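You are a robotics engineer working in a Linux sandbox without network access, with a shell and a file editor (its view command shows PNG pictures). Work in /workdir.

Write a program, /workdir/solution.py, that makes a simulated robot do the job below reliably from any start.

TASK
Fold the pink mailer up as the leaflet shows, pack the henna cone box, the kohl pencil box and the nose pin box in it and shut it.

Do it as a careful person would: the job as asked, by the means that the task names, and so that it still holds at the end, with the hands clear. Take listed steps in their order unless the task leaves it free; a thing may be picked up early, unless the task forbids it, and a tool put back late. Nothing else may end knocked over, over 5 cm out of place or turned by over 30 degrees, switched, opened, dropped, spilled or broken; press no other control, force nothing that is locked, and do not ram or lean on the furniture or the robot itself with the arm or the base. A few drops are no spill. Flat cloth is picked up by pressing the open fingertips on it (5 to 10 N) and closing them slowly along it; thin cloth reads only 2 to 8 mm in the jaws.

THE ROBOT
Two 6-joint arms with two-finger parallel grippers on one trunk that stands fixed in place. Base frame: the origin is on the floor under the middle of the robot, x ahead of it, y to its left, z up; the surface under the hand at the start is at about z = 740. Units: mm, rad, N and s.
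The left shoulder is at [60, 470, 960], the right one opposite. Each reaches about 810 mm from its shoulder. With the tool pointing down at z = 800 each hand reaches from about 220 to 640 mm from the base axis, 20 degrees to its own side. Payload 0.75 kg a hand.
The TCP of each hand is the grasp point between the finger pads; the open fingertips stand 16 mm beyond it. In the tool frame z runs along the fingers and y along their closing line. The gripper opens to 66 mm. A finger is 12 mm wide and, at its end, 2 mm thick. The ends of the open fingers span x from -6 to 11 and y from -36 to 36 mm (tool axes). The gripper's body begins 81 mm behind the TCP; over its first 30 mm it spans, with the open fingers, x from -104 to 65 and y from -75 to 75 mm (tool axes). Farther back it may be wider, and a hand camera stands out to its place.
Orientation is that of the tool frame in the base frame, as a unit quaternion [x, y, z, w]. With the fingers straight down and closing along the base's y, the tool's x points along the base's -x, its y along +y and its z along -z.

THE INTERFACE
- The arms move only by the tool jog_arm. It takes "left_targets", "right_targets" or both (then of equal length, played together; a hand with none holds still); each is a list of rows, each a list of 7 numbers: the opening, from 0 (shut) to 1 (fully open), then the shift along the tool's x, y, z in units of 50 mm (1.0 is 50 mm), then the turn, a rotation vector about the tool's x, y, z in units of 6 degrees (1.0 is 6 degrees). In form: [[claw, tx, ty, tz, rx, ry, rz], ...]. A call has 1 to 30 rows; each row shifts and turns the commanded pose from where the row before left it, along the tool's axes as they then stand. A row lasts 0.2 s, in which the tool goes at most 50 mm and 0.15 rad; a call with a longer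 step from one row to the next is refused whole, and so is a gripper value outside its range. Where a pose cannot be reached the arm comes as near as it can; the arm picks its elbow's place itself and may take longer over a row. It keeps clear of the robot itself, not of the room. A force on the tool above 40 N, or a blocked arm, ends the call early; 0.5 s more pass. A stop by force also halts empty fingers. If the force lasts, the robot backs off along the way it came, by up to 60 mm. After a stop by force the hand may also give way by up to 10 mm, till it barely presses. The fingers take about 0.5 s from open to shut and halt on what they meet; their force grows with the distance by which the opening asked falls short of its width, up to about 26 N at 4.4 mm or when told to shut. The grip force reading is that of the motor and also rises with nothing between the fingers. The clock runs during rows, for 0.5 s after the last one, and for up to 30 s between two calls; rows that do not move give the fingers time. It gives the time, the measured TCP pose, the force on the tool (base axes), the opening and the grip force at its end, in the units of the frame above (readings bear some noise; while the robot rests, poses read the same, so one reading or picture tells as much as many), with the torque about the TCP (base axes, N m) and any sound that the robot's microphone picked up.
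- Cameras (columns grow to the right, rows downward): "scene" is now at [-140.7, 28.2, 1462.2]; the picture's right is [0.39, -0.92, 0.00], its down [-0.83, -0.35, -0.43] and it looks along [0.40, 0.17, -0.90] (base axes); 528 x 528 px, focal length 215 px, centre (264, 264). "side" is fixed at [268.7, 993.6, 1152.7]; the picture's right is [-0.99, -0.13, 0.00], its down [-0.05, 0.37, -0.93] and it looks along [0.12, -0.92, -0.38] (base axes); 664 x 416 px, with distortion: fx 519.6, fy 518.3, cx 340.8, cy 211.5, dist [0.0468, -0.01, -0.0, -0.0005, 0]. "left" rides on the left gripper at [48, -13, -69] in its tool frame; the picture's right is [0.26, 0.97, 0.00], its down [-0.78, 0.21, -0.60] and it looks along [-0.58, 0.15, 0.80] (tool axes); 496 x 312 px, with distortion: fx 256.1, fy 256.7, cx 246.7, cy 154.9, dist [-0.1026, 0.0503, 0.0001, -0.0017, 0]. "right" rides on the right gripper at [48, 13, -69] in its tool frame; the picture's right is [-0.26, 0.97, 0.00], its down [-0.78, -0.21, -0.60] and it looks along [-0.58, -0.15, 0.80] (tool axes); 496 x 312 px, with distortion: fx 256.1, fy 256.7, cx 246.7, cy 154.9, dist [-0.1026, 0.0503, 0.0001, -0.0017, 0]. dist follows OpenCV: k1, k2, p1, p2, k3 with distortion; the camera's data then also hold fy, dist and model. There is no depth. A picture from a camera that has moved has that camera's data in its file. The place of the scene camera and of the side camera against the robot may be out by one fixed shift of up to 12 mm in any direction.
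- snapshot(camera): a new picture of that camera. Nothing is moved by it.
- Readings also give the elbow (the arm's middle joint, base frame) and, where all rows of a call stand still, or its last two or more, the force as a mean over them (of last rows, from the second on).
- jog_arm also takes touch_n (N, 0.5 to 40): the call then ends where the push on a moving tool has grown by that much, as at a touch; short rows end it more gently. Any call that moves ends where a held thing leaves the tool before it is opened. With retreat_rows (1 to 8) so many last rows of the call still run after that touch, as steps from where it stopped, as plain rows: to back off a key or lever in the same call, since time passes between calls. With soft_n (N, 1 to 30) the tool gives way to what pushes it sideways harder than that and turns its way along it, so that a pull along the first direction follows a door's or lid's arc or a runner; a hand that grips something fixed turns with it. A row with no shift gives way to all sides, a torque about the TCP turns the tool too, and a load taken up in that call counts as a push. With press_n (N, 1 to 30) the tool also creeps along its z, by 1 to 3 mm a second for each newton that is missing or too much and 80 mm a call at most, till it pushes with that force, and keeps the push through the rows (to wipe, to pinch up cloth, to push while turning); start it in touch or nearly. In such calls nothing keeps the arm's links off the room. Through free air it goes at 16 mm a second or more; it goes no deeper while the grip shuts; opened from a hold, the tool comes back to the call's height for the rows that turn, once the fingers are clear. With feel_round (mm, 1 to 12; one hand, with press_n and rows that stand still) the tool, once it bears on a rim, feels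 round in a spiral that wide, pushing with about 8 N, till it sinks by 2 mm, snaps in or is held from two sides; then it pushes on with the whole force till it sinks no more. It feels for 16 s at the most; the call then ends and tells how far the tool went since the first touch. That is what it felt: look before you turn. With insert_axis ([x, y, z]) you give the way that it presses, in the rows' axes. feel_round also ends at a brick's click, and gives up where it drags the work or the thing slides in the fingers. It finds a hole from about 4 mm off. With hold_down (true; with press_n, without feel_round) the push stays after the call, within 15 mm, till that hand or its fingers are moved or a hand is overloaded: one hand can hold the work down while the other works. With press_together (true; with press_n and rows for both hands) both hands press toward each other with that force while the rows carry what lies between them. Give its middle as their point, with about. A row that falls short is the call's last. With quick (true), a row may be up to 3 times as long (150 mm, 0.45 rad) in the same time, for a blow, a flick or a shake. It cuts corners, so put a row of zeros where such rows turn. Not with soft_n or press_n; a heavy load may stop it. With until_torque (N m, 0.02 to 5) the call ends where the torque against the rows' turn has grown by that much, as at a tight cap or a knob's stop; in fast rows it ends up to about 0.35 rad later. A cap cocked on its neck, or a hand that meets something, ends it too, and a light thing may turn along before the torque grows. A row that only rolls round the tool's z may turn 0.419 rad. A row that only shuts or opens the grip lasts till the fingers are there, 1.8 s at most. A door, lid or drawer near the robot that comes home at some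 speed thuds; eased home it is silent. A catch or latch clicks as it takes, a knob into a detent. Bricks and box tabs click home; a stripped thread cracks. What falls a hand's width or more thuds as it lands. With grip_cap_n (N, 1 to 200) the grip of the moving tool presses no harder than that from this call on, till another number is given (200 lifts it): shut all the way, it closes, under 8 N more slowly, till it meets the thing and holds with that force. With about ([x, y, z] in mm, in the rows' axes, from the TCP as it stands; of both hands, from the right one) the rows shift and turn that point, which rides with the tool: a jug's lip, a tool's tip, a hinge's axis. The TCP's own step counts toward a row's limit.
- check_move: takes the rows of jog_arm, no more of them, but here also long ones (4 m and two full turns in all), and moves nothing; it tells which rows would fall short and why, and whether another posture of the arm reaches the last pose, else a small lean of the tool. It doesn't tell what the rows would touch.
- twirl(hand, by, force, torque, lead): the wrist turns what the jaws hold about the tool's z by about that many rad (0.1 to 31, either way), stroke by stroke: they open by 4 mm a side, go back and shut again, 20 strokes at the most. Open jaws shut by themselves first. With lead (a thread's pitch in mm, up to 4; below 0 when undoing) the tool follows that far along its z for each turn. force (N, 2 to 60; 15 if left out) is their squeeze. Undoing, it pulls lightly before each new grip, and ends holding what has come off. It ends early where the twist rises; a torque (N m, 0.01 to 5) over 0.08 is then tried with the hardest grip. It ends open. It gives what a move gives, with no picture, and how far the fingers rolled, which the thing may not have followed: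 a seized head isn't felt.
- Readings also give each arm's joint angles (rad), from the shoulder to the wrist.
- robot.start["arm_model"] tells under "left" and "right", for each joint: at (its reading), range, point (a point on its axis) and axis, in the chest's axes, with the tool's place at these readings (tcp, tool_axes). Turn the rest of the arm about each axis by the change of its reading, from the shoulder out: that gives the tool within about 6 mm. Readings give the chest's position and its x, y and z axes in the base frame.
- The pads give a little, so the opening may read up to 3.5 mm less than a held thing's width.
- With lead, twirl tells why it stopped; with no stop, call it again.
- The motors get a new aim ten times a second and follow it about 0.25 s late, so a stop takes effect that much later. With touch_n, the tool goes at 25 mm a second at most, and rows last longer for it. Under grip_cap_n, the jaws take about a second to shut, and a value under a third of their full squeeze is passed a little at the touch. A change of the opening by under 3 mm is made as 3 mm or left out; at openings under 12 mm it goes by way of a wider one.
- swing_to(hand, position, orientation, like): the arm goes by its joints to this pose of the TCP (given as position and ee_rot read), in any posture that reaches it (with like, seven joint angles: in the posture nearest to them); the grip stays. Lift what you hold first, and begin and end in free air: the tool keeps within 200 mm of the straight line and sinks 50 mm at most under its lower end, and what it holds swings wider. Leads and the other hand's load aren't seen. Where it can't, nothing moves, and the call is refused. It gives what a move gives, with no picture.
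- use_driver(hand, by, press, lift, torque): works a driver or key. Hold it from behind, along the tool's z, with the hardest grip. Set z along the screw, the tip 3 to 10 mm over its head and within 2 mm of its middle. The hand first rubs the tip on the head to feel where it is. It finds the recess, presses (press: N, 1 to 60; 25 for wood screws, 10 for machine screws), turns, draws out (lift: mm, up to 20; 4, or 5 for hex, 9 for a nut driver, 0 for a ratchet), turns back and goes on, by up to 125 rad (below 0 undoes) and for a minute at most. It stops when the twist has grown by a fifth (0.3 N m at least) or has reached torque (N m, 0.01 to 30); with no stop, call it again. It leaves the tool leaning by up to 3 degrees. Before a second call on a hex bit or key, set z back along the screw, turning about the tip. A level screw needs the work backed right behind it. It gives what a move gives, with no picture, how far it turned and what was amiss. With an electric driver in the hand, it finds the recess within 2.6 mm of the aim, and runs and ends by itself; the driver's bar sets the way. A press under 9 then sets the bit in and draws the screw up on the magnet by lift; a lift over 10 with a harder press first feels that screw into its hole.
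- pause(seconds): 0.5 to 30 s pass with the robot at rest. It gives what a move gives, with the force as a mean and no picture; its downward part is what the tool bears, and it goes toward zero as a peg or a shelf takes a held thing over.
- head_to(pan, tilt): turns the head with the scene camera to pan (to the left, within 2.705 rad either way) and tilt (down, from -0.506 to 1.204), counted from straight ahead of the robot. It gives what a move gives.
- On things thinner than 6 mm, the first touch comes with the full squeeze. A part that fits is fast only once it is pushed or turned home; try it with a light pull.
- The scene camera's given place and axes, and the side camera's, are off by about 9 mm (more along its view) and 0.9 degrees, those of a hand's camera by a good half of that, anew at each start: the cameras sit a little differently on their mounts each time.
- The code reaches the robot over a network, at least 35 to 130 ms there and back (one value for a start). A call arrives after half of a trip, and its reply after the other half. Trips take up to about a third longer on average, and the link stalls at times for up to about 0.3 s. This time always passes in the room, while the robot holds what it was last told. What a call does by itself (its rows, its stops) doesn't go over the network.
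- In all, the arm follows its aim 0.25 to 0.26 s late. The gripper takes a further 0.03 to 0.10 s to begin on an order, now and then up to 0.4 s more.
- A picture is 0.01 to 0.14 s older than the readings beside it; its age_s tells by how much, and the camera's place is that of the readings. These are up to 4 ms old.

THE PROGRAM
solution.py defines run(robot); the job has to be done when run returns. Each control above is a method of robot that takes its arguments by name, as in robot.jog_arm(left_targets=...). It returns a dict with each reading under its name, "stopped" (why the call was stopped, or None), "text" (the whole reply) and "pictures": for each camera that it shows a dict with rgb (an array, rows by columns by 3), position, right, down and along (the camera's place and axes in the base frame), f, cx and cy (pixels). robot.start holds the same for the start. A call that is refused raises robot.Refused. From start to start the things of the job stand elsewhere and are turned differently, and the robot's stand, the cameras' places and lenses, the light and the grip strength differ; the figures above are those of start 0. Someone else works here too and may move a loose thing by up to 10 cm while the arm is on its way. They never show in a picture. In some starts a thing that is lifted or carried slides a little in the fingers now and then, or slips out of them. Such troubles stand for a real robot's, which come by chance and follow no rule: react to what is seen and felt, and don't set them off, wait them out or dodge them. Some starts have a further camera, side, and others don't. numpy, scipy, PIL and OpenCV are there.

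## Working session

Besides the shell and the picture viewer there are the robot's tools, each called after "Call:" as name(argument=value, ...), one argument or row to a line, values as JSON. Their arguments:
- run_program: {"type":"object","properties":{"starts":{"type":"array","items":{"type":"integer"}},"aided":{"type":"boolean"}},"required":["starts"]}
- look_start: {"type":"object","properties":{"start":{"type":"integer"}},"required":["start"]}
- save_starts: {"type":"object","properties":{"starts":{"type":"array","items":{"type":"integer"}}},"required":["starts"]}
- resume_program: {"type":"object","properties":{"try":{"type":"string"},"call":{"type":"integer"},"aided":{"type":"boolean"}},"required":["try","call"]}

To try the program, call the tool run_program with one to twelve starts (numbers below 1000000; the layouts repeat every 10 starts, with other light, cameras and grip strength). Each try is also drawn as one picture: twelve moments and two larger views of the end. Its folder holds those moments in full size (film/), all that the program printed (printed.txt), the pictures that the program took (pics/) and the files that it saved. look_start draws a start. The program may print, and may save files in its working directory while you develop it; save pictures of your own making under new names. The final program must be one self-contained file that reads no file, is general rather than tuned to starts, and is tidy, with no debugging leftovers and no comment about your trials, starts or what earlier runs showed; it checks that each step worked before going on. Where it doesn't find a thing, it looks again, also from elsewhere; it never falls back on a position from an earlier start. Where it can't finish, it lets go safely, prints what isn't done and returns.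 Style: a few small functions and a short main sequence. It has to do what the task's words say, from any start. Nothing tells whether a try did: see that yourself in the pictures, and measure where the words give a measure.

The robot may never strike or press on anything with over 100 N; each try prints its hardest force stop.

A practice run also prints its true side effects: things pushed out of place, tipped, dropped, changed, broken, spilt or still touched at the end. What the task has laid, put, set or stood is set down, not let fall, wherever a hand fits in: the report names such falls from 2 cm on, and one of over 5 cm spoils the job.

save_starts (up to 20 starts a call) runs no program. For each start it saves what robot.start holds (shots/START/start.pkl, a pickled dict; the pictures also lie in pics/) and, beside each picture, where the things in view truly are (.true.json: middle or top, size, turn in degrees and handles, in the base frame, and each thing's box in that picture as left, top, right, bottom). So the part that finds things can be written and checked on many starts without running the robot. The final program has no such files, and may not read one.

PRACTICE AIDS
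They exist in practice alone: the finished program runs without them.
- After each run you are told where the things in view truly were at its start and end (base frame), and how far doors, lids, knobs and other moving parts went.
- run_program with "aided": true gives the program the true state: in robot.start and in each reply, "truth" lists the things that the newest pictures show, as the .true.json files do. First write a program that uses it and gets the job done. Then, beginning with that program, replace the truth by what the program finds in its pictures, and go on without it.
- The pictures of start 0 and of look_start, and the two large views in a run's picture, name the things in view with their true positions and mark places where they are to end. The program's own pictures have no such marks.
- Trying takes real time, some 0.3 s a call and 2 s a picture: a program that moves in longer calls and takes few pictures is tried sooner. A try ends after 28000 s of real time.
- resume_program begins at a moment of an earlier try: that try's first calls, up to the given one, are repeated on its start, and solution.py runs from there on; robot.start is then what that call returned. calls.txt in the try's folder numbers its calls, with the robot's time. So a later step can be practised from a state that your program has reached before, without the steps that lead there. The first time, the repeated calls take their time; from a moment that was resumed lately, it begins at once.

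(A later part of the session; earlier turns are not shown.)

Call:
run_program(
  starts=[90,91,92,93,94,95,96,97,98,99],
  aided=false,
)

```text
start 90: the program ran to its end; ended at 2287 s after 1300 calls; force stops 1, the hardest at 40 N; side effects: none; picture: runs/101_start90/film.png
truly, at the start (base frame, mm): pink mailer middle [354.0, 168.0, 741.0], turned -71.0 degrees; henna cone box middle [319.0, 473.0, 749.0], turned 151.0 degrees; pink mailer inside top [357.0, 169.0, 743.0], turned -71.0 degrees; kohl pencil box middle [429.0, -138.0, 748.0], turned -61.0 degrees; nose pin box middle [543.0, -104.0, 749.0], turned -55.0 degrees; pink mailer left outer wall middle [312.0, 291.0, 741.0], turned to -0.0 degrees (shut 90.0, open 0.0); pink mailer left back ear middle [397.0, 309.0, 741.0], turned to 0.0 degrees (shut 90.0, open 0.0); pink mailer left wall top middle [301.0, 324.0, 741.0], turned to 0.0 degrees (shut 90.0, open 0.0); pink mailer left inner wall middle [290.0, 357.0, 741.0], turned to 0.0 degrees (shut 90.0, open 0.0); pink mailer right front ear middle [310.0, 27.0, 741.0], turned to -0.0 degrees (shut 90.0, open 0.0); pink mailer left front ear middle [233.0, 254.0, 741.0], turned to -0.0 degrees (shut 90.0, open 0.0); pink mailer back wall middle [437.0, 196.0, 741.0], turned to -0.0 degrees (shut 90.0, open 0.0); pink mailer left lid wing middle [484.0, 328.0, 741.0], turned to 0.0 degrees (shut 90.0, open 0.0); pink mailer right wall top middle [406.0, 12.0, 741.0], turned to 0.0 degrees (shut 90.0, open 0.0); pink mailer right outer wall middle [395.0, 45.0, 741.0], turned to -0.0 degrees (shut 90.0, open 0.0); pink mailer right inner wall middle [417.0, -21.0, 741.0], turned to 0.0 degrees (shut 90.0, open 0.0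)
truly, at the end (base frame, mm): pink mailer middle [369.0, 20.0, 741.0], turned -89.0 degrees; henna cone box middle [369.0, 17.0, 752.0], turned -89.0 degrees; pink mailer inside top [373.0, 20.0, 743.0], turned -89.0 degrees; kohl pencil box middle [369.0, 12.0, 769.0], turned 91.0 degrees; nose pin box middle [369.0, 13.0, 786.0], turned 91.0 degrees; scrap tray middle [373.0, -320.0, 751.0], turned -90.0 degrees; pink mailer left wall top middle [368.0, 115.0, 804.0], turned to 91.5 degrees (shut 90.0, open 0.0); pink mailer right wall top middle [370.0, -76.0, 804.0], turned to 92.9 degrees (shut 90.0, open 0.0); pink mailer left outer wall middle [368.0, 118.0, 773.0], turned to 89.6 degrees (shut 90.0, open 0.0); pink mailer left front ear middle [336.0, 114.0, 772.0], turned to 89.5 degrees (shut 90.0, open 0.0); pink mailer right outer wall middle [370.0, -79.0, 773.0], turned to 89.6 degrees (shut 90.0, open 0.0); pink mailer right front ear middle [338.0, -76.0, 772.0], turned to 89.5 degrees (shut 90.0, open 0.0); pink mailer left lid wing middle [369.0, 106.0, 779.0], turned to 91.5 degrees (shut 90.0, open 0.0); pink mailer left inner wall middle [368.0, 111.0, 773.0], turned to 87.9 degrees (shut 90.0, open 0.0); pink mailer right lid wing middle [371.0, -67.0, 779.0], turned to 90.0 degrees (shut 90.0, open 0.0); pink mailer right inner wall middle [370.0, -72.0, 773.0], turned to 86.4 degrees (shut 90.0, open 0.0)
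truly, parts that move: pink mailer left outer wall turns from 90 (shut) to 0 (open) degrees: -0 at the start, -0 to 92.9 on the way, 89.6 at the end; pink mailer left back ear turns from 90 (shut) to 0 (open) degrees: 0 at the start, 0 to 160.6 on the way, 89.6 at the end; pink mailer left wall top turns from 90 (shut) to 0 (open) degrees: 0 at the start, -1.5 to 94.7 on the way, 91.5 at the end; pink mailer left inner wall turns from 90 (shut) to 0 (open) degrees: 0 at the start, 0 to 137.6 on the way, 87.9 at the end; pink mailer right front ear turns from 90 (shut) to 0 (open) degrees: -0 at the start, -17.7 to 144.9 on the way, 89.5 at the end; pink mailer left front ear turns from 90 (shut) to 0 (open) degrees: -0 at the start, -17.7 to 144.3 on the way, 89.5 at the end; pink mailer back wall turns from 90 (shut) to 0 (open) degrees: -0 at the start, -0 to 91.2 on the way, 91.2 at the end; pink mailer left lid wing turns from 90 (shut) to 0 (open) degrees: 0 at the start, 0 to 158 on the way, 91.5 at the end
The right hand lets go to try again: a move was cut short: stopped in row 2 (right hand): the force on the tool passed its limit at 40 N (the readings are from after the stop); the commanded pose is now the measured one
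The mailer is folded, packed and shut.

start 91: the program ran to its end; ended at 2213 s after 1244 calls; force stops 0; side effects: none; picture: runs/101_start91/film.png
truly, at the start (base frame, mm): pink mailer middle [309.0, 73.0, 741.0], turned -54.0 degrees; henna cone box middle [596.0, 389.0, 749.0], turned 56.0 degrees; pink mailer inside top [313.0, 75.0, 743.0], turned -54.0 degrees; kohl pencil box middle [447.0, -253.0, 748.0], turned 32.0 degrees; nose pin box middle [592.0, -83.0, 749.0], turned -147.0 degrees; pink mailer left back ear middle [308.0, 221.0, 741.0], turned to 0.0 degrees (shut 90.0, open 0.0); pink mailer left lid wing middle [385.0, 265.0, 741.0], turned to 0.0 degrees (shut 90.0, open 0.0); pink mailer right front ear middle [310.0, -75.0, 741.0], turned to -0.0 degrees (shut 90.0, open 0.0); pink mailer back wall middle [381.0, 125.0, 741.0], turned to -0.0 degrees (shut 90.0, open 0.0); pink mailer lid middle [450.0, 176.0, 741.0], turned to -0.0 degrees (shut 90.0, open 0.0); pink mailer left outer wall middle [233.0, 177.0, 741.0], turned to -0.0 degrees (shut 90.0, open 0.0); pink mailer front wall middle [239.0, 21.0, 741.0], turned to 0.0 degrees (shut 90.0, open 0.0); pink mailer left wall top middle [212.0, 206.0, 741.0], turned to 0.0 degrees (shut 90.0, open 0.0); pink mailer right outer wall middle [386.0, -32.0, 741.0], turned to -0.0 degrees (shut 90.0, open 0.0); pink mailer left inner wall middle [192.0, 233.0, 741.0], turned to 0.0 degrees (shut 90.0, open 0.0); pink mailer right wall top middle [407.0, -60.0, 741.0], turned to 0.0 degrees (shut 90.0, open 0.0)
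truly, at the end (base frame, mm): pink mailer middle [380.0, 23.0, 741.0], turned -89.0 degrees; henna cone box middle [377.0, 26.0, 752.0], turned 89.0 degrees; pink mailer inside top [384.0, 23.0, 743.0], turned -89.0 degrees; kohl pencil box middle [379.0, 17.0, 769.0], turned 91.0 degrees; nose pin box middle [378.0, 19.0, 786.0], turned -87.0 degrees; pink mailer left wall top middle [378.0, 118.0, 804.0], turned to 91.2 degrees (shut 90.0, open 0.0); pink mailer right wall top middle [381.0, -72.0, 804.0], turned to 93.1 degrees (shut 90.0, open 0.0); pink mailer left front ear middle [346.0, 117.0, 772.0], turned to 89.5 degrees (shut 90.0, open 0.0); pink mailer left outer wall middle [378.0, 121.0, 773.0], turned to 89.6 degrees (shut 90.0, open 0.0); pink mailer left lid wing middle [379.0, 109.0, 779.0], turned to 91.3 degrees (shut 90.0, open 0.0); pink mailer left inner wall middle [378.0, 114.0, 773.0], turned to 88.2 degrees (shut 90.0, open 0.0); pink mailer right front ear middle [349.0, -73.0, 772.0], turned to 89.5 degrees (shut 90.0, open 0.0); pink mailer right outer wall middle [381.0, -76.0, 773.0], turned to 89.6 degrees (shut 90.0, open 0.0); pink mailer left back ear middle [409.0, 118.0, 771.0], turned to 89.5 degrees (shut 90.0, open 0.0); pink mailer right lid wing middle [382.0, -64.0, 779.0], turned to 90.2 degrees (shut 90.0, open 0.0); pink mailer right inner wall middle [381.0, -69.0, 773.0], turned to 86.3 degrees (shut 90.0, open 0.0)
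truly, parts that move: pink mailer left back ear turns from 90 (shut) to 0 (open) degrees: 0 at the start, 0 to 155.1 on the way, 89.5 at the end; pink mailer left lid wing turns from 90 (shut) to 0 (open) degrees: 0 at the start, 0 to 157.6 on the way, 91.3 at the end; pink mailer right front ear turns from 90 (shut) to 0 (open) degrees: -0 at the start, -17.4 to 146 on the way, 89.5 at the end; pink mailer back wall turns from 90 (shut) to 0 (open) degrees: -0 at the start, -0 to 91.2 on the way, 91.1 at the end; pink mailer lid turns from 90 (shut) to 0 (open) degrees: -0 at the start, -94.9 to 91.5 on the way, 91.3 at the end; pink mailer left outer wall turns from 90 (shut) to 0 (open) degrees: -0 at the start, -0 to 92.2 on the way, 89.6 at the end; pink mailer front wall turns from 90 (shut) to 0 (open) degrees: 0 at the start, 0 to 142.8 on the way, 89.3 at the end; pink mailer left wall top turns from 90 (shut) to 0 (open) degrees: 0 at the start, -4.1 to 94.9 on the way, 91.2 at the end
The mailer is folded, packed and shut.

start 92: the program ran to its end; ended at 2041 s after 1214 calls; force stops 0; side effects: none; picture: runs/101_start92/film.png
truly, at the start (base frame, mm): pink mailer middle [353.0, 43.0, 741.0], turned -121.0 degrees; henna cone box middle [608.0, 468.0, 749.0], turned -180.0 degrees; pink mailer inside top [356.0, 41.0, 743.0], turned -121.0 degrees; kohl pencil box middle [442.0, -181.0, 751.0], turned 23.0 degrees; nose pin box middle [610.0, -107.0, 751.0], turned -59.0 degrees; pink mailer right back ear middle [366.0, -105.0, 741.0], turned to -0.0 degrees (shut 90.0, open 0.0); pink mailer right wall top middle [269.0, -99.0, 741.0], turned to -0.0 degrees (shut 90.0, open 0.0); pink mailer right outer wall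 middle [287.0, -69.0, 741.0], turned to -0.0 degrees (shut 90.0, open 0.0); pink mailer right inner wall middle [251.0, -129.0, 741.0], turned to -0.0 degrees (shut 90.0, open 0.0); pink mailer left front ear middle [339.0, 190.0, 741.0], turned to -0.0 degrees (shut 90.0, open 0.0); pink mailer right lid wing middle [447.0, -141.0, 741.0], turned to -0.0 degrees (shut 90.0, open 0.0); pink mailer left wall top middle [437.0, 185.0, 741.0], turned to 0.0 degrees (shut 90.0, open 0.0); pink mailer left outer wall middle [419.0, 155.0, 741.0], turned to -0.0 degrees (shut 90.0, open 0.0); pink mailer left inner wall middle [454.0, 214.0, 741.0], turned to 0.0 degrees (shut 90.0, open 0.0); pink mailer back wall middle [429.0, -2.0, 741.0], turned to -0.0 degrees (shut 90.0, open 0.0); pink mailer right front ear middle [217.0, -16.0, 741.0], turned to -0.0 degrees (shut 90.0, open 0.0)
truly, at the end (base frame, mm): pink mailer middle [383.0, 18.0, 741.0], turned -91.0 degrees; henna cone box middle [382.0, 16.0, 752.0], turned -91.0 degrees; pink mailer inside top [387.0, 18.0, 743.0], turned -91.0 degrees; kohl pencil box middle [380.0, 16.0, 769.0], turned 90.0 degrees; nose pin box middle [383.0, 14.0, 786.0], turned -90.0 degrees; pink mailer left wall top middle [384.0, 113.0, 804.0], turned to 91.3 degrees (shut 90.0, open 0.0); pink mailer right wall top middle [382.0, -77.0, 804.0], turned to 92.8 degrees (shut 90.0, open 0.0); scrap tray middle [423.0, -320.0, 751.0], turned -90.0 degrees; pink mailer left front ear middle [353.0, 113.0, 772.0], turned to 89.5 degrees (shut 90.0, open 0.0); pink mailer left outer wall middle [384.0, 116.0, 773.0], turned to 89.6 degrees (shut 90.0, open 0.0); pink mailer left lid wing middle [385.0, 105.0, 779.0], turned to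 90.7 degrees (shut 90.0, open 0.0); pink mailer left inner wall middle [384.0, 109.0, 773.0], turned to 88.0 degrees (shut 90.0, open 0.0); pink mailer right outer wall middle [382.0, -81.0, 773.0], turned to 89.6 degrees (shut 90.0, open 0.0); pink mailer right front ear middle [350.0, -77.0, 772.0], turned to 89.5 degrees (shut 90.0, open 0.0); pink mailer right lid wing middle [383.0, -69.0, 779.0], turned to 90.5 degrees (shut 90.0, open 0.0); pink mailer right inner wall middle [382.0, -74.0, 773.0], turned to 86.5 degrees (shut 90.0, open 0.0)
truly, parts that move: pink mailer right back ear turns from 90 (shut) to 0 (open) degrees: -0 at the start, -0 to 156 on the way, 89.5 at the end; pink mailer right wall top turns from 90 (shut) to 0 (open) degrees: -0 at the start, -4.4 to 94.9 on the way, 92.8 at the end; pink mailer right outer wall turns from 90 (shut) to 0 (open) degrees: -0 at the start, -0 to 90.5 on the way, 89.6 at the end; pink mailer right inner wall turns from 90 (shut) to 0 (open) degrees: -0 at the start, -0 to 139.9 on the way, 86.5 at the end; pink mailer left front ear turns from 90 (shut) to 0 (open) degrees: -0 at the start, -13 to 142.5 on the way, 89.5 at the end; pink mailer right lid wing turns from 90 (shut) to 0 (open) degrees: -0 at the start, -0 to 158.5 on the way, 90.5 at the end; pink mailer left wall top turns from 90 (shut) to 0 (open) degrees: 0 at the start, -1.5 to 94.1 on the way, 91.3 at the end; pink mailer left outer wall turns from 90 (shut) to 0 (open) degrees: -0 at the start, -0 to 91.6 on the way, 89.6 at the end
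The mailer is folded, packed and shut.

start 93: the program ran to its end; ended at 1813 s after 1076 calls; force stops 0; side effects: none; picture: runs/101_start93/film.png
truly, at the start (base frame, mm): pink mailer middle [340.0, -124.0, 741.0], turned -73.0 degrees; henna cone box middle [592.0, 348.0, 749.0], turned 103.0 degrees; pink mailer inside top [344.0, -123.0, 743.0], turned -73.0 degrees; kohl pencil box middle [602.0, -350.0, 748.0], turned -88.0 degrees; nose pin box middle [503.0, -296.0, 749.0], turned 0.0 degrees; pink mailer right outer wall middle [379.0, -248.0, 741.0], turned to -0.0 degrees (shut 90.0, open 0.0); pink mailer right front ear middle [293.0, -264.0, 741.0], turned to -0.0 degrees (shut 90.0, open 0.0); pink mailer right wall top middle [389.0, -281.0, 741.0], turned to 0.0 degrees (shut 90.0, open 0.0); pink mailer right inner wall middle [400.0, -314.0, 741.0], turned to 0.0 degrees (shut 90.0, open 0.0); pink mailer right back ear middle [459.0, -212.0, 741.0], turned to 0.0 degrees (shut 90.0, open 0.0); pink mailer front wall middle [256.0, -150.0, 741.0], turned to 0.0 degrees (shut 90.0, open 0.0); pink mailer back wall middle [424.0, -97.0, 741.0], turned to -0.0 degrees (shut 90.0, open 0.0); pink mailer right lid wing middle [540.0, -177.0, 741.0], turned to 0.0 degrees (shut 90.0, open 0.0); pink mailer left inner wall middle [280.0, 66.0, 741.0], turned to 0.0 degrees (shut 90.0, open 0.0); pink mailer left wall top middle [290.0, 33.0, 741.0], turned to 0.0 degrees (shut 90.0, open 0.0); pink mailer left outer wall middle [301.0, 0.0, 741.0], turned to -0.0 degrees (shut 90.0, open 0.0)
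truly, at the end (base frame, mm): pink mailer middle [362.0, 17.0, 741.0], turned -91.0 degrees; henna cone box middle [362.0, 14.0, 752.0], turned -92.0 degrees; pink mailer inside top [366.0, 17.0, 743.0], turned -91.0 degrees; kohl pencil box middle [361.0, 13.0, 769.0], turned -90.0 degrees; nose pin box middle [359.0, 18.0, 786.0], turned 89.0 degrees; pink mailer left wall top middle [364.0, 113.0, 804.0], turned to 91.5 degrees (shut 90.0, open 0.0); pink mailer right wall top middle [361.0, -78.0, 804.0], turned to 93.0 degrees (shut 90.0, open 0.0); pink mailer left outer wall middle [364.0, 116.0, 773.0], turned to 89.6 degrees (shut 90.0, open 0.0); pink mailer left front ear middle [332.0, 113.0, 772.0], turned to 89.5 degrees (shut 90.0, open 0.0); pink mailer right outer wall middle [361.0, -81.0, 773.0], turned to 89.6 degrees (shut 90.0, open 0.0); pink mailer right front ear middle [329.0, -77.0, 772.0], turned to 89.5 degrees (shut 90.0, open 0.0); pink mailer left lid wing middle [364.0, 105.0, 779.0], turned to 89.0 degrees (shut 90.0, open 0.0); pink mailer left inner wall middle [364.0, 109.0, 773.0], turned to 87.9 degrees (shut 90.0, open 0.0); pink mailer right lid wing middle [362.0, -69.0, 779.0], turned to 90.8 degrees (shut 90.0, open 0.0); pink mailer right inner wall middle [361.0, -74.0, 773.0], turned to 86.3 degrees (shut 90.0, open 0.0); pink mailer left back ear middle [394.0, 112.0, 771.0], turned to 89.5 degrees (shut 90.0, open 0.0)
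truly, parts that move: pink mailer right outer wall turns from 90 (shut) to 0 (open) degrees: -0 at the start, -0 to 90.5 on the way, 89.6 at the end; pink mailer right front ear turns from 90 (shut) to 0 (open) degrees: -0 at the start, -14.2 to 143.1 on the way, 89.5 at the end; pink mailer right wall top turns from 90 (shut) to 0 (open) degrees: 0 at the start, -3.8 to 94.9 on the way, 93 at the end; pink mailer right inner wall turns from 90 (shut) to 0 (open) degrees: 0 at the start, 0 to 137.6 on the way, 86.3 at the end; pink mailer right back ear turns from 90 (shut) to 0 (open) degrees: 0 at the start, 0 to 159.2 on the way, 89.5 at the end; pink mailer front wall turns from 90 (shut) to 0 (open) degrees: 0 at the start, 0 to 141.8 on the way, 89.2 at the end; pink mailer back wall turns from 90 (shut) to 0 (open) degrees: -0 at the start, -0 to 91.2 on the way, 91.1 at the end; pink mailer right lid wing turns from 90 (shut) to 0 (open) degrees: 0 at the start, -1.1 to 157.9 on the way, 90.8 at the end
The mailer is folded, packed and shut.

start 94: the program ran to its end; ended at 1899 s after 1074 calls; force stops 0; side effects: none; picture: runs/101_start94/film.png
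truly, at the start (base frame, mm): pink mailer middle [342.0, 54.0, 741.0], turned -75.0 degrees; henna cone box middle [564.0, 334.0, 749.0], turned -67.0 degrees; pink mailer inside top [345.0, 55.0, 743.0], turned -75.0 degrees; kohl pencil box middle [605.0, -302.0, 748.0], turned -153.0 degrees; nose pin box middle [474.0, -277.0, 749.0], turned -56.0 degrees; pink mailer right inner wall middle [392.0, -138.0, 741.0], turned to 0.0 degrees (shut 90.0, open 0.0); pink mailer right wall top middle [383.0, -105.0, 741.0], turned to 0.0 degrees (shut 90.0, open 0.0); pink mailer right front ear middle [288.0, -84.0, 741.0], turned to -0.0 degrees (shut 90.0, open 0.0); pink mailer left outer wall middle [309.0, 180.0, 741.0], turned to -0.0 degrees (shut 90.0, open 0.0); pink mailer right outer wall middle [374.0, -72.0, 741.0], turned to -0.0 degrees (shut 90.0, open 0.0); pink mailer left back ear middle [395.0, 192.0, 741.0], turned to 0.0 degrees (shut 90.0, open 0.0); pink mailer left wall top middle [300.0, 214.0, 741.0], turned to 0.0 degrees (shut 90.0, open 0.0); pink mailer left front ear middle [227.0, 149.0, 741.0], turned to -0.0 degrees (shut 90.0, open 0.0); pink mailer back wall middle [427.0, 76.0, 741.0], turned to -0.0 degrees (shut 90.0, open 0.0); pink mailer left inner wall middle [291.0, 247.0, 741.0], turned to 0.0 degrees (shut 90.0, open 0.0); pink mailer front wall middle [257.0, 32.0, 741.0], turned to 0.0 degrees (shut 90.0, open 0.0)
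truly, at the end (base frame, mm): pink mailer middle [351.0, 20.0, 741.0], turned -91.0 degrees; henna cone box middle [346.0, 17.0, 752.0], turned -90.0 degrees; pink mailer inside top [355.0, 20.0, 743.0], turned -91.0 degrees; kohl pencil box middle [350.0, 22.0, 769.0], turned -90.0 degrees; nose pin box middle [350.0, 18.0, 786.0], turned -90.0 degrees; pink mailer left wall top middle [353.0, 115.0, 804.0], turned to 90.8 degrees (shut 90.0, open 0.0); pink mailer right wall top middle [349.0, -75.0, 804.0], turned to 93.0 degrees (shut 90.0, open 0.0); pink mailer left outer wall middle [353.0, 119.0, 773.0], turned to 89.6 degrees (shut 90.0, open 0.0); pink mailer left front ear middle [321.0, 116.0, 772.0], turned to 89.5 degrees (shut 90.0, open 0.0); pink mailer left lid wing middle [354.0, 107.0, 779.0], turned to 90.3 degrees (shut 90.0, open 0.0); pink mailer left inner wall middle [353.0, 112.0, 773.0], turned to 88.5 degrees (shut 90.0, open 0.0); pink mailer right outer wall middle [349.0, -78.0, 773.0], turned to 89.6 degrees (shut 90.0, open 0.0); pink mailer left back ear middle [384.0, 115.0, 771.0], turned to 89.5 degrees (shut 90.0, open 0.0); pink mailer right lid wing middle [351.0, -67.0, 779.0], turned to 89.9 degrees (shut 90.0, open 0.0); pink mailer right front ear middle [318.0, -74.0, 772.0], turned to 89.5 degrees (shut 90.0, open 0.0); pink mailer right inner wall middle [350.0, -71.0, 773.0], turned to 86.4 degrees (shut 90.0, open 0.0)
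truly, parts that move: pink mailer right inner wall turns from 90 (shut) to 0 (open) degrees: 0 at the start, 0 to 139.6 on the way, 86.4 at the end; pink mailer right wall top turns from 90 (shut) to 0 (open) degrees: 0 at the start, -4 to 95 on the way, 93 at the end; pink mailer right front ear turns from 90 (shut) to 0 (open) degrees: -0 at the start, -17.9 to 145.9 on the way, 89.5 at the end; pink mailer left outer wall turns from 90 (shut) to 0 (open) degrees: -0 at the start, -0 to 94.9 on the way, 89.6 at the end; pink mailer right outer wall turns from 90 (shut) to 0 (open) degrees: -0 at the start, -0 to 90.5 on the way, 89.6 at the end; pink mailer left back ear turns from 90 (shut) to 0 (open) degrees: 0 at the start, 0 to 156.8 on the way, 89.5 at the end; pink mailer left wall top turns from 90 (shut) to 0 (open) degrees: 0 at the start, -3.1 to 93.6 on the way, 90.8 at the end; pink mailer left front ear turns from 90 (shut) to 0 (open) degrees: -0 at the start, -17.9 to 143.9 on the way, 89.5 at the end
The mailer is folded, packed and shut.

start 95: the program ran to its end; ended at 2215 s after 1268 calls; force stops 0; side effects: none; picture: runs/101_start95/film.png
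truly, at the start (base frame, mm): pink mailer middle [317.0, 130.0, 741.0], turned -60.0 degrees; henna cone box middle [349.0, 485.0, 749.0], turned 52.0 degrees; pink mailer inside top [321.0, 132.0, 743.0], turned -60.0 degrees; kohl pencil box middle [323.0, -151.0, 748.0], turned 146.0 degrees; nose pin box middle [515.0, -154.0, 749.0], turned -10.0 degrees; pink mailer right front ear middle [302.0, -18.0, 741.0], turned to -0.0 degrees (shut 90.0, open 0.0); pink mailer right outer wall middle [382.0, 17.0, 741.0], turned to -0.0 degrees (shut 90.0, open 0.0); pink mailer front wall middle [241.0, 86.0, 741.0], turned to 0.0 degrees (shut 90.0, open 0.0); pink mailer right wall top middle [399.0, -13.0, 741.0], turned to 0.0 degrees (shut 90.0, open 0.0); pink mailer left back ear middle [333.0, 277.0, 741.0], turned to 0.0 degrees (shut 90.0, open 0.0); pink mailer right inner wall middle [416.0, -43.0, 741.0], turned to 0.0 degrees (shut 90.0, open 0.0); pink mailer back wall middle [394.0, 174.0, 741.0], turned to -0.0 degrees (shut 90.0, open 0.0); pink mailer left outer wall middle [252.0, 242.0, 741.0], turned to -0.0 degrees (shut 90.0, open 0.0); pink mailer left lid wing middle [414.0, 312.0, 741.0], turned to 0.0 degrees (shut 90.0, open 0.0); pink mailer lid middle [468.0, 216.0, 741.0], turned to -0.0 degrees (shut 90.0, open 0.0); pink mailer left wall top middle [235.0, 273.0, 741.0], turned to 0.0 degrees (shut 90.0, open 0.0)
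truly, at the end (base frame, mm): pink mailer middle [400.0, 16.0, 741.0], turned -91.0 degrees; henna cone box middle [397.0, 15.0, 752.0], turned 87.0 degrees; pink mailer inside top [404.0, 16.0, 743.0], turned -91.0 degrees; kohl pencil box middle [397.0, 16.0, 769.0], turned -92.0 degrees; nose pin box middle [398.0, 10.0, 786.0], turned -97.0 degrees; scrap tray middle [373.0, -320.0, 751.0], turned -90.0 degrees; pink mailer left wall top middle [402.0, 111.0, 804.0], turned to 91.0 degrees (shut 90.0, open 0.0); pink mailer right wall top middle [397.0, -79.0, 804.0], turned to 93.1 degrees (shut 90.0, open 0.0); pink mailer left front ear middle [370.0, 112.0, 772.0], turned to 89.5 degrees (shut 90.0, open 0.0); pink mailer left outer wall middle [402.0, 114.0, 773.0], turned to 89.6 degrees (shut 90.0, open 0.0); pink mailer right front ear middle [366.0, -78.0, 772.0], turned to 89.5 degrees (shut 90.0, open 0.0); pink mailer left lid wing middle [403.0, 103.0, 779.0], turned to 90.8 degrees (shut 90.0, open 0.0); pink mailer left inner wall middle [402.0, 107.0, 773.0], turned to 88.4 degrees (shut 90.0, open 0.0); pink mailer right outer wall middle [397.0, -83.0, 773.0], turned to 89.6 degrees (shut 90.0, open 0.0); pink mailer right lid wing middle [398.0, -71.0, 779.0], turned to 91.0 degrees (shut 90.0, open 0.0); pink mailer right inner wall middle [397.0, -75.0, 773.0], turned to 86.3 degrees (shut 90.0, open 0.0)
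truly, parts that move: pink mailer right front ear turns from 90 (shut) to 0 (open) degrees: -0 at the start, -12.6 to 142.3 on the way, 89.5 at the end; pink mailer right outer wall turns from 90 (shut) to 0 (open) degrees: -0 at the start, -0 to 90.5 on the way, 89.6 at the end; pink mailer front wall turns from 90 (shut) to 0 (open) degrees: 0 at the start, 0 to 141 on the way, 89.2 at the end; pink mailer right wall top turns from 90 (shut) to 0 (open) degrees: 0 at the start, -4.8 to 94.9 on the way, 93.1 at the end; pink mailer left back ear turns from 90 (shut) to 0 (open) degrees: 0 at the start, 0 to 159.8 on the way, 89.5 at the end; pink mailer right inner wall turns from 90 (shut) to 0 (open) degrees: 0 at the start, 0 to 137.1 on the way, 86.3 at the end; pink mailer back wall turns from 90 (shut) to 0 (open) degrees: -0 at the start, -0 to 91.2 on the way, 91.1 at the end; pink mailer left outer wall turns from 90 (shut) to 0 (open) degrees: -0 at the start, -0 to 92.7 on the way, 89.6 at the end
The mailer is folded, packed and shut.

start 96: the program ran to its end; ended at 246 s after 191 calls; force stops 0; side effects: none; picture: runs/101_start96/film.png
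truly, at the start (base frame, mm): pink mailer middle [330.0, 42.0, 741.0], turned -94.0 degrees; henna cone box middle [614.0, 385.0, 749.0], turned -178.0 degrees; pink mailer inside top [334.0, 42.0, 743.0], turned -94.0 degrees; kohl pencil box middle [559.0, -178.0, 748.0], turned -93.0 degrees; nose pin box middle [668.0, -114.0, 749.0], turned 90.0 degrees; pink mailer right back ear middle [409.0, -83.0, 741.0], turned to 0.0 degrees (shut 90.0, open 0.0); pink mailer right wall top middle [320.0, -122.0, 741.0], turned to 0.0 degrees (shut 90.0, open 0.0); pink mailer right inner wall middle [317.0, -156.0, 741.0], turned to 0.0 degrees (shut 90.0, open 0.0); pink mailer right outer wall middle [322.0, -87.0, 741.0], turned to -0.0 degrees (shut 90.0, open 0.0); pink mailer right lid wing middle [498.0, -79.0, 741.0], turned to 0.0 degrees (shut 90.0, open 0.0); pink mailer left outer wall middle [339.0, 172.0, 741.0], turned to -0.0 degrees (shut 90.0, open 0.0); pink mailer left wall top middle [341.0, 207.0, 741.0], turned to 0.0 degrees (shut 90.0, open 0.0); pink mailer left front ear middle [252.0, 168.0, 741.0], turned to -0.0 degrees (shut 90.0, open 0.0); pink mailer back wall middle [418.0, 37.0, 741.0], turned to -0.0 degrees (shut 90.0, open 0.0); pink mailer left inner wall middle [343.0, 241.0, 741.0], turned to 0.0 degrees (shut 90.0, open 0.0); pink mailer right front ear middle [236.0, -72.0, 741.0], turned to -0.0 degrees (shut 90.0, open 0.0)
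truly, at the end (base frame, mm): pink mailer middle [330.0, 42.0, 741.0], turned -94.0 degrees; henna cone box middle [614.0, 385.0, 749.0], turned -178.0 degrees; pink mailer inside top [334.0, 42.0, 743.0], turned -94.0 degrees; kohl pencil box middle [334.0, -338.0, 748.0], turned -90.0 degrees; nose pin box middle [668.0, -114.0, 749.0], turned 90.0 degrees; pink mailer tuck flap middle [587.0, 26.0, 741.0], turned to -0.0 degrees (shut 90.0, open 0.0); pink mailer right lid wing middle [498.0, -79.0, 741.0], turned to 0.0 degrees (shut 90.0, open 0.0); glass bangle pack middle [850.0, -160.0, 782.0], turned -70.0 degrees; pink mailer lid middle [504.0, 31.0, 741.0], turned to -0.0 degrees (shut 90.0, open 0.0); glass bangle pack middle [860.0, -240.0, 795.0], turned -120.0 degrees; pink mailer left inner wall middle [343.0, 241.0, 741.0], turned to 0.0 degrees (shut 90.0, open 0.0); pink mailer left wall top middle [341.0, 207.0, 741.0], turned to 0.0 degrees (shut 90.0, open 0.0); pink mailer left outer wall middle [339.0, 172.0, 741.0], turned to -0.0 degrees (shut 90.0, open 0.0); pink mailer right back ear middle [409.0, -83.0, 741.0], turned to 0.0 degrees (shut 90.0, open 0.0); pink mailer left front ear middle [252.0, 168.0, 741.0], turned to -0.0 degrees (shut 90.0, open 0.0); pierced copper dome middle [543.0, -350.0, 769.0], turned 90.0 degrees
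truly, parts that move: pink mailer right back ear turns from 90 (shut) to 0 (open) degrees: 0 at the start, 0 to 0 on the way, 0 at the end; pink mailer right wall top turns from 90 (shut) to 0 (open) degrees: 0 at the start, 0 to 0 on the way, 0 at the end; pink mailer right inner wall turns from 90 (shut) to 0 (open) degrees: 0 at the start, 0 to 0 on the way, 0 at the end; pink mailer right outer wall turns from 90 (shut) to 0 (open) degrees: -0 at the start, -0 to -0 on the way, -0 at the end; pink mailer right lid wing turns from 90 (shut) to 0 (open) degrees: 0 at the start, 0 to 0 on the way, 0 at the end; pink mailer left outer wall turns from 90 (shut) to 0 (open) degrees: -0 at the start, -0 to -0 on the way, -0 at the end; pink mailer left wall top turns from 90 (shut) to 0 (open) degrees: 0 at the start, 0 to 0 on the way, 0 at the end; pink mailer left front ear turns from 90 (shut) to 0 (open) degrees: -0 at the start, -0 to -0 on the way, -0 at the end
Stopped: the nose pin box is in the way. Not done: laying it out, folding the front wall and the ears, folding the back and side walls, folding the wings, packing the boxes, shutting the lid.

start 97: the program ran to its end; ended at 1932 s after 1132 calls; force stops 0; side effects: none; picture: runs/101_start97/film.png
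truly, at the start (base frame, mm): pink mailer middle [291.0, 118.0, 741.0], turned -97.0 degrees; henna cone box middle [363.0, 471.0, 749.0], turned -127.0 degrees; pink mailer inside top [295.0, 117.0, 743.0], turned -97.0 degrees; kohl pencil box middle [346.0, -159.0, 748.0], turned -115.0 degrees; nose pin box middle [580.0, -183.0, 749.0], turned -66.0 degrees; pink mailer right wall top middle [271.0, -46.0, 741.0], turned to 0.0 degrees (shut 90.0, open 0.0); pink mailer right outer wall middle [275.0, -11.0, 741.0], turned to -0.0 degrees (shut 90.0, open 0.0); pink mailer right inner wall middle [267.0, -80.0, 741.0], turned to 0.0 degrees (shut 90.0, open 0.0); pink mailer right back ear middle [363.0, -12.0, 741.0], turned to 0.0 degrees (shut 90.0, open 0.0); pink mailer right front ear middle [191.0, 9.0, 741.0], turned to -0.0 degrees (shut 90.0, open 0.0); pink mailer left wall top middle [311.0, 281.0, 741.0], turned to 0.0 degrees (shut 90.0, open 0.0); pink mailer left outer wall middle [307.0, 247.0, 741.0], turned to -0.0 degrees (shut 90.0, open 0.0); pink mailer left inner wall middle [315.0, 315.0, 741.0], turned to 0.0 degrees (shut 90.0, open 0.0); pink mailer left back ear middle [392.0, 226.0, 741.0], turned to 0.0 degrees (shut 90.0, open 0.0); pink mailer left front ear middle [220.0, 247.0, 741.0], turned to -0.0 degrees (shut 90.0, open 0.0); pink mailer right lid wing middle [451.0, -13.0, 741.0], turned to 0.0 degrees (shut 90.0, open 0.0)
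truly, at the end (base frame, mm): pink mailer middle [385.0, 18.0, 741.0], turned -91.0 degrees; henna cone box middle [381.0, 21.0, 752.0], turned -92.0 degrees; pink mailer inside top [389.0, 18.0, 743.0], turned -91.0 degrees; kohl pencil box middle [382.0, 17.0, 769.0], turned -91.0 degrees; nose pin box middle [384.0, 12.0, 786.0], turned 90.0 degrees; pink mailer left wall top middle [386.0, 114.0, 804.0], turned to 91.3 degrees (shut 90.0, open 0.0); scrap tray middle [373.0, -320.0, 751.0], turned -90.0 degrees; pink mailer right wall top middle [384.0, -77.0, 804.0], turned to 92.7 degrees (shut 90.0, open 0.0); pink mailer left front ear middle [354.0, 114.0, 772.0], turned to 89.5 degrees (shut 90.0, open 0.0); pink mailer left outer wall middle [386.0, 117.0, 773.0], turned to 89.6 degrees (shut 90.0, open 0.0); pink mailer left lid wing middle [387.0, 105.0, 779.0], turned to 90.1 degrees (shut 90.0, open 0.0); pink mailer left inner wall middle [386.0, 110.0, 773.0], turned to 88.0 degrees (shut 90.0, open 0.0); pink mailer right front ear middle [352.0, -76.0, 772.0], turned to 89.5 degrees (shut 90.0, open 0.0); pink mailer right outer wall middle [384.0, -80.0, 773.0], turned to 89.6 degrees (shut 90.0, open 0.0); pink mailer right lid wing middle [385.0, -69.0, 779.0], turned to 89.1 degrees (shut 90.0, open 0.0); pink mailer left back ear middle [417.0, 113.0, 771.0], turned to 89.5 degrees (shut 90.0, open 0.0)
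truly, parts that move: pink mailer right wall top turns from 90 (shut) to 0 (open) degrees: 0 at the start, -3.4 to 95 on the way, 92.7 at the end; pink mailer right outer wall turns from 90 (shut) to 0 (open) degrees: -0 at the start, -0 to 90.5 on the way, 89.6 at the end; pink mailer right inner wall turns from 90 (shut) to 0 (open) degrees: 0 at the start, 0 to 139.7 on the way, 86.6 at the end; pink mailer right back ear turns from 90 (shut) to 0 (open) degrees: 0 at the start, 0 to 152.5 on the way, 89.5 at the end; pink mailer right front ear turns from 90 (shut) to 0 (open) degrees: -0 at the start, -12.7 to 145.6 on the way, 89.5 at the end; pink mailer left wall top turns from 90 (shut) to 0 (open) degrees: 0 at the start, 0 to 94.9 on the way, 91.3 at the end; pink mailer left outer wall turns from 90 (shut) to 0 (open) degrees: -0 at the start, -0 to 94.5 on the way, 89.6 at the end; pink mailer left inner wall turns from 90 (shut) to 0 (open) degrees: 0 at the start, -0.4 to 136.1 on the way, 88 at the end
The mailer is folded, packed and shut.

start 98: the program ran to its end; ended at 2041 s after 1141 calls; force stops 0; side effects: none; picture: runs/101_start98/film.png
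truly, at the start (base frame, mm): pink mailer middle [354.0, 17.0, 741.0], turned -116.0 degrees; henna cone box middle [606.0, 277.0, 749.0], turned -106.0 degrees; pink mailer inside top [358.0, 15.0, 743.0], turned -116.0 degrees; kohl pencil box middle [584.0, -280.0, 748.0], turned -86.0 degrees; nose pin box middle [356.0, -233.0, 749.0], turned -170.0 degrees; pink mailer right wall top middle [281.0, -131.0, 741.0], turned to 0.0 degrees (shut 90.0, open 0.0); pink mailer right inner wall middle [266.0, -162.0, 741.0], turned to 0.0 degrees (shut 90.0, open 0.0); pink mailer right outer wall middle [297.0, -100.0, 741.0], turned to -0.0 degrees (shut 90.0, open 0.0); pink mailer right back ear middle [379.0, -129.0, 741.0], turned to 0.0 degrees (shut 90.0, open 0.0); pink mailer front wall middle [275.0, 56.0, 741.0], turned to 0.0 degrees (shut 90.0, open 0.0); pink mailer right front ear middle [223.0, -52.0, 741.0], turned to -0.0 degrees (shut 90.0, open 0.0); pink mailer right lid wing middle [462.0, -159.0, 741.0], turned to 0.0 degrees (shut 90.0, open 0.0); pink mailer left front ear middle [329.0, 163.0, 741.0], turned to -0.0 degrees (shut 90.0, open 0.0); pink mailer back wall middle [433.0, -22.0, 741.0], turned to -0.0 degrees (shut 90.0, open 0.0); pink mailer left outer wall middle [412.0, 134.0, 741.0], turned to -0.0 degrees (shut 90.0, open 0.0); pink mailer lid middle [511.0, -60.0, 741.0], turned to -0.0 degrees (shut 90.0, open 0.0)
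truly, at the end (base frame, mm): pink mailer middle [368.0, 17.0, 742.0], turned -90.0 degrees; henna cone box middle [364.0, 18.0, 752.0], turned -90.0 degrees; pink mailer inside top [372.0, 17.0, 743.0], turned -90.0 degrees; kohl pencil box middle [367.0, 18.0, 769.0], turned -90.0 degrees; nose pin box middle [365.0, 14.0, 786.0], turned -90.0 degrees; pink mailer left wall top middle [367.0, 112.0, 804.0], turned to 91.0 degrees (shut 90.0, open 0.0); pink mailer right wall top middle [368.0, -79.0, 804.0], turned to 94.9 degrees (shut 90.0, open 0.0); pink mailer left outer wall middle [367.0, 115.0, 773.0], turned to 89.6 degrees (shut 90.0, open 0.0); pink mailer left front ear middle [335.0, 112.0, 772.0], turned to 89.5 degrees (shut 90.0, open 0.0); pink mailer right outer wall middle [369.0, -82.0, 773.0], turned to 89.6 degrees (shut 90.0, open 0.0); pink mailer right front ear middle [337.0, -79.0, 772.0], turned to 89.5 degrees (shut 90.0, open 0.0); pink mailer left lid wing middle [368.0, 104.0, 779.0], turned to 89.9 degrees (shut 90.0, open 0.0); pink mailer left inner wall middle [367.0, 108.0, 773.0], turned to 88.4 degrees (shut 90.0, open 0.0); pink mailer right lid wing middle [369.0, -70.0, 779.0], turned to 91.7 degrees (shut 90.0, open 0.0); pink mailer right inner wall middle [368.0, -75.0, 773.0], turned to 85.5 degrees (shut 90.0, open 0.0); pink mailer left back ear middle [398.0, 112.0, 771.0], turned to 89.5 degrees (shut 90.0, open 0.0)
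truly, parts that move: pink mailer right wall top turns from 90 (shut) to 0 (open) degrees: 0 at the start, -3.1 to 94.9 on the way, 94.9 at the end; pink mailer right inner wall turns from 90 (shut) to 0 (open) degrees: 0 at the start, 0 to 140.9 on the way, 85.5 at the end; pink mailer right outer wall turns from 90 (shut) to 0 (open) degrees: -0 at the start, -0 to 90.5 on the way, 89.6 at the end; pink mailer right back ear turns from 90 (shut) to 0 (open) degrees: 0 at the start, 0 to 158.3 on the way, 89.5 at the end; pink mailer front wall turns from 90 (shut) to 0 (open) degrees: 0 at the start, 0 to 141.7 on the way, 89.2 at the end; pink mailer right front ear turns from 90 (shut) to 0 (open) degrees: -0 at the start, -14 to 145.3 on the way, 89.5 at the end; pink mailer right lid wing turns from 90 (shut) to 0 (open) degrees: 0 at the start, 0 to 157.8 on the way, 91.7 at the end; pink mailer left front ear turns from 90 (shut) to 0 (open) degrees: -0 at the start, -14 to 143.9 on the way, 89.5 at the end
The mailer is folded, packed and shut.

start 99: the program ran to its end; ended at 1889 s after 1116 calls; force stops 0; side effects: none; picture: runs/101_start99/film.png
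truly, at the start (base frame, mm): pink mailer middle [297.0, 85.0, 741.0], turned -77.0 degrees; henna cone box middle [440.0, 471.0, 749.0], turned -11.0 degrees; pink mailer inside top [301.0, 86.0, 743.0], turned -77.0 degrees; kohl pencil box middle [581.0, -69.0, 748.0], turned 104.0 degrees; nose pin box middle [451.0, -139.0, 749.0], turned -161.0 degrees; pink mailer left back ear middle [355.0, 221.0, 741.0], turned to 0.0 degrees (shut 90.0, open 0.0); pink mailer left lid wing middle [444.0, 231.0, 741.0], turned to 0.0 degrees (shut 90.0, open 0.0); pink mailer left wall top middle [261.0, 246.0, 741.0], turned to 0.0 degrees (shut 90.0, open 0.0); pink mailer left outer wall middle [269.0, 212.0, 741.0], turned to -0.0 degrees (shut 90.0, open 0.0); pink mailer left inner wall middle [253.0, 279.0, 741.0], turned to 0.0 degrees (shut 90.0, open 0.0); pink mailer back wall middle [383.0, 104.0, 741.0], turned to -0.0 degrees (shut 90.0, open 0.0); pink mailer lid middle [468.0, 123.0, 741.0], turned to -0.0 degrees (shut 90.0, open 0.0); pink mailer right outer wall middle [326.0, -42.0, 741.0], turned to -0.0 degrees (shut 90.0, open 0.0); pink mailer left front ear middle [186.0, 183.0, 741.0], turned to -0.0 degrees (shut 90.0, open 0.0); pink mailer right front ear middle [239.0, -51.0, 741.0], turned to -0.0 degrees (shut 90.0, open 0.0); pink mailer right wall top middle [334.0, -76.0, 741.0], turned to 0.0 degrees (shut 90.0, open 0.0)
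truly, at the end (base frame, mm): pink mailer middle [357.0, 17.0, 741.0], turned -90.0 degrees; henna cone box middle [353.0, 19.0, 752.0], turned 90.0 degrees; pink mailer inside top [361.0, 17.0, 743.0], turned -90.0 degrees; kohl pencil box middle [355.0, 16.0, 769.0], turned -90.0 degrees; nose pin box middle [358.0, 17.0, 786.0], turned -89.0 degrees; scrap tray middle [373.0, -320.0, 751.0], turned -90.0 degrees; pink mailer left wall top middle [357.0, 113.0, 804.0], turned to 91.1 degrees (shut 90.0, open 0.0); pink mailer right wall top middle [357.0, -78.0, 804.0], turned to 92.9 degrees (shut 90.0, open 0.0); pink mailer left outer wall middle [357.0, 116.0, 773.0], turned to 89.6 degrees (shut 90.0, open 0.0); pink mailer right outer wall middle [357.0, -81.0, 773.0], turned to 89.6 degrees (shut 90.0, open 0.0); pink mailer left front ear middle [325.0, 113.0, 772.0], turned to 89.5 degrees (shut 90.0, open 0.0); pink mailer left lid wing middle [358.0, 104.0, 779.0], turned to 90.1 degrees (shut 90.0, open 0.0); pink mailer right front ear middle [325.0, -78.0, 772.0], turned to 89.5 degrees (shut 90.0, open 0.0); pink mailer left inner wall middle [357.0, 109.0, 773.0], turned to 88.3 degrees (shut 90.0, open 0.0); pink mailer right lid wing middle [358.0, -70.0, 779.0], turned to 90.0 degrees (shut 90.0, open 0.0); pink mailer right inner wall middle [357.0, -74.0, 773.0], turned to 86.4 degrees (shut 90.0, open 0.0)
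truly, parts that move: pink mailer left back ear turns from 90 (shut) to 0 (open) degrees: 0 at the start, 0 to 154.9 on the way, 89.5 at the end; pink mailer left lid wing turns from 90 (shut) to 0 (open) degrees: 0 at the start, 0 to 156.4 on the way, 90.1 at the end; pink mailer left wall top turns from 90 (shut) to 0 (open) degrees: 0 at the start, -4.2 to 94 on the way, 91.1 at the end; pink mailer left outer wall turns from 90 (shut) to 0 (open) degrees: -0 at the start, -0 to 92.6 on the way, 89.6 at the end; pink mailer left inner wall turns from 90 (shut) to 0 (open) degrees: 0 at the start, 0 to 137.1 on the way, 88.3 at the end; pink mailer back wall turns from 90 (shut) to 0 (open) degrees: -0 at the start, -0 to 91.2 on the way, 91.2 at the end; pink mailer lid turns from 90 (shut) to 0 (open) degrees: -0 at the start, -93.4 to 91.2 on the way, 91.2 at the end; pink mailer right outer wall turns from 90 (shut) to 0 (open) degrees: -0 at the start, -0 to 90.5 on the way, 89.6 at the end
The mailer is folded, packed and shut.
```

```bash
cd /workdir; ls runs/101_start98 runs/101_start98/film; ls runs/101_start96/pics | head -80; cat montage.py
```

```text
runs/101_start98:
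calls.txt
film
film.png
pics
printed.txt
solution.py

runs/101_start98/film:
00_0s.png
01_307s.png
02_661s.png
03_1070s.png
04_1336s.png
05_1483s.png
06_1592s.png
07_1712s.png
08_1818s.png
09_1914s.png
10_1970s.png
11_2041s.png
000_left.json
000_left.png
000_right.json
000_right.png
000_scene.json
000_scene.png
000_side.json
000_side.png
006_scene.json
006_scene.png
007_left.json
007_left.png
009_left.json
009_left.png
012_left.json
012_left.png
014_left.json
014_left.png
017_left.json
017_left.png
019_left.json
019_left.png
022_right.json
022_right.png
024_right.json
024_right.png
027_right.json
027_right.png
029_right.json
029_right.png
032_right.json
032_right.png
034_right.json
034_right.png
038_scene.json
038_scene.png
041_scene.json
041_scene.png
042_left.json
042_left.png
043_right.json
043_right.png
045_scene.json
045_scene.png
046_left.json
046_left.png
047_right.json
047_right.png
051_left.json
051_left.png
054_scene.json
054_scene.png
055_left.json
055_left.png
056_right.json
056_right.png
058_scene.json
058_scene.png
059_left.json
059_left.png
060_right.json
060_right.png
065_right.json
065_right.png
069_right.json
069_right.png
085_scene.json
085_scene.png
086_left.json
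086_left.png
087_right.json
087_right.png
091_right.json
091_right.png
094_scene.json
094_scene.png
095_left.json
095_left.png
096_right.json
096_right.png
import sys,cv2,numpy as np
def montage(files,out,cols,scale=1.0,labels=None):
    ims=[cv2.imread(f) if isinstance(f,str) else f for f in files]
    ims=[cv2.resize(i,None,fx=scale,fy=scale,interpolation=cv2.INTER_CUBIC if scale>1 else cv2.INTER_AREA) for i in ims]
    h=max(i.shape[0] for i in ims); w=max(i.shape[1] for i in ims)
    rows=(len(ims)+cols-1)//cols
    M=np.zeros((rows*h,cols*w,3),np.uint8)
    for k,i in enumerate(ims):
        r,c=divmod(k,cols); M[r*h:r*h+i.shape[0],c*w:c*w+i.shape[1]]=i
        lab=labels[k] if labels else (files[k].split('/')[-1] if isinstance(files[k],str) else str(k))
        cv2.putText(M,lab,(c*w+3,r*h+14),0,0.45,(0,0,0),3);cv2.putText(M,lab,(c*w+3,r*h+14),0,0.45,(0,255,255),1)
    cv2.imwrite(out,M)
if __name__=='__main__':
    montage(sys.argv[4:],sys.argv[1],int(sys.argv[2]),float(sys.argv[3]))
```

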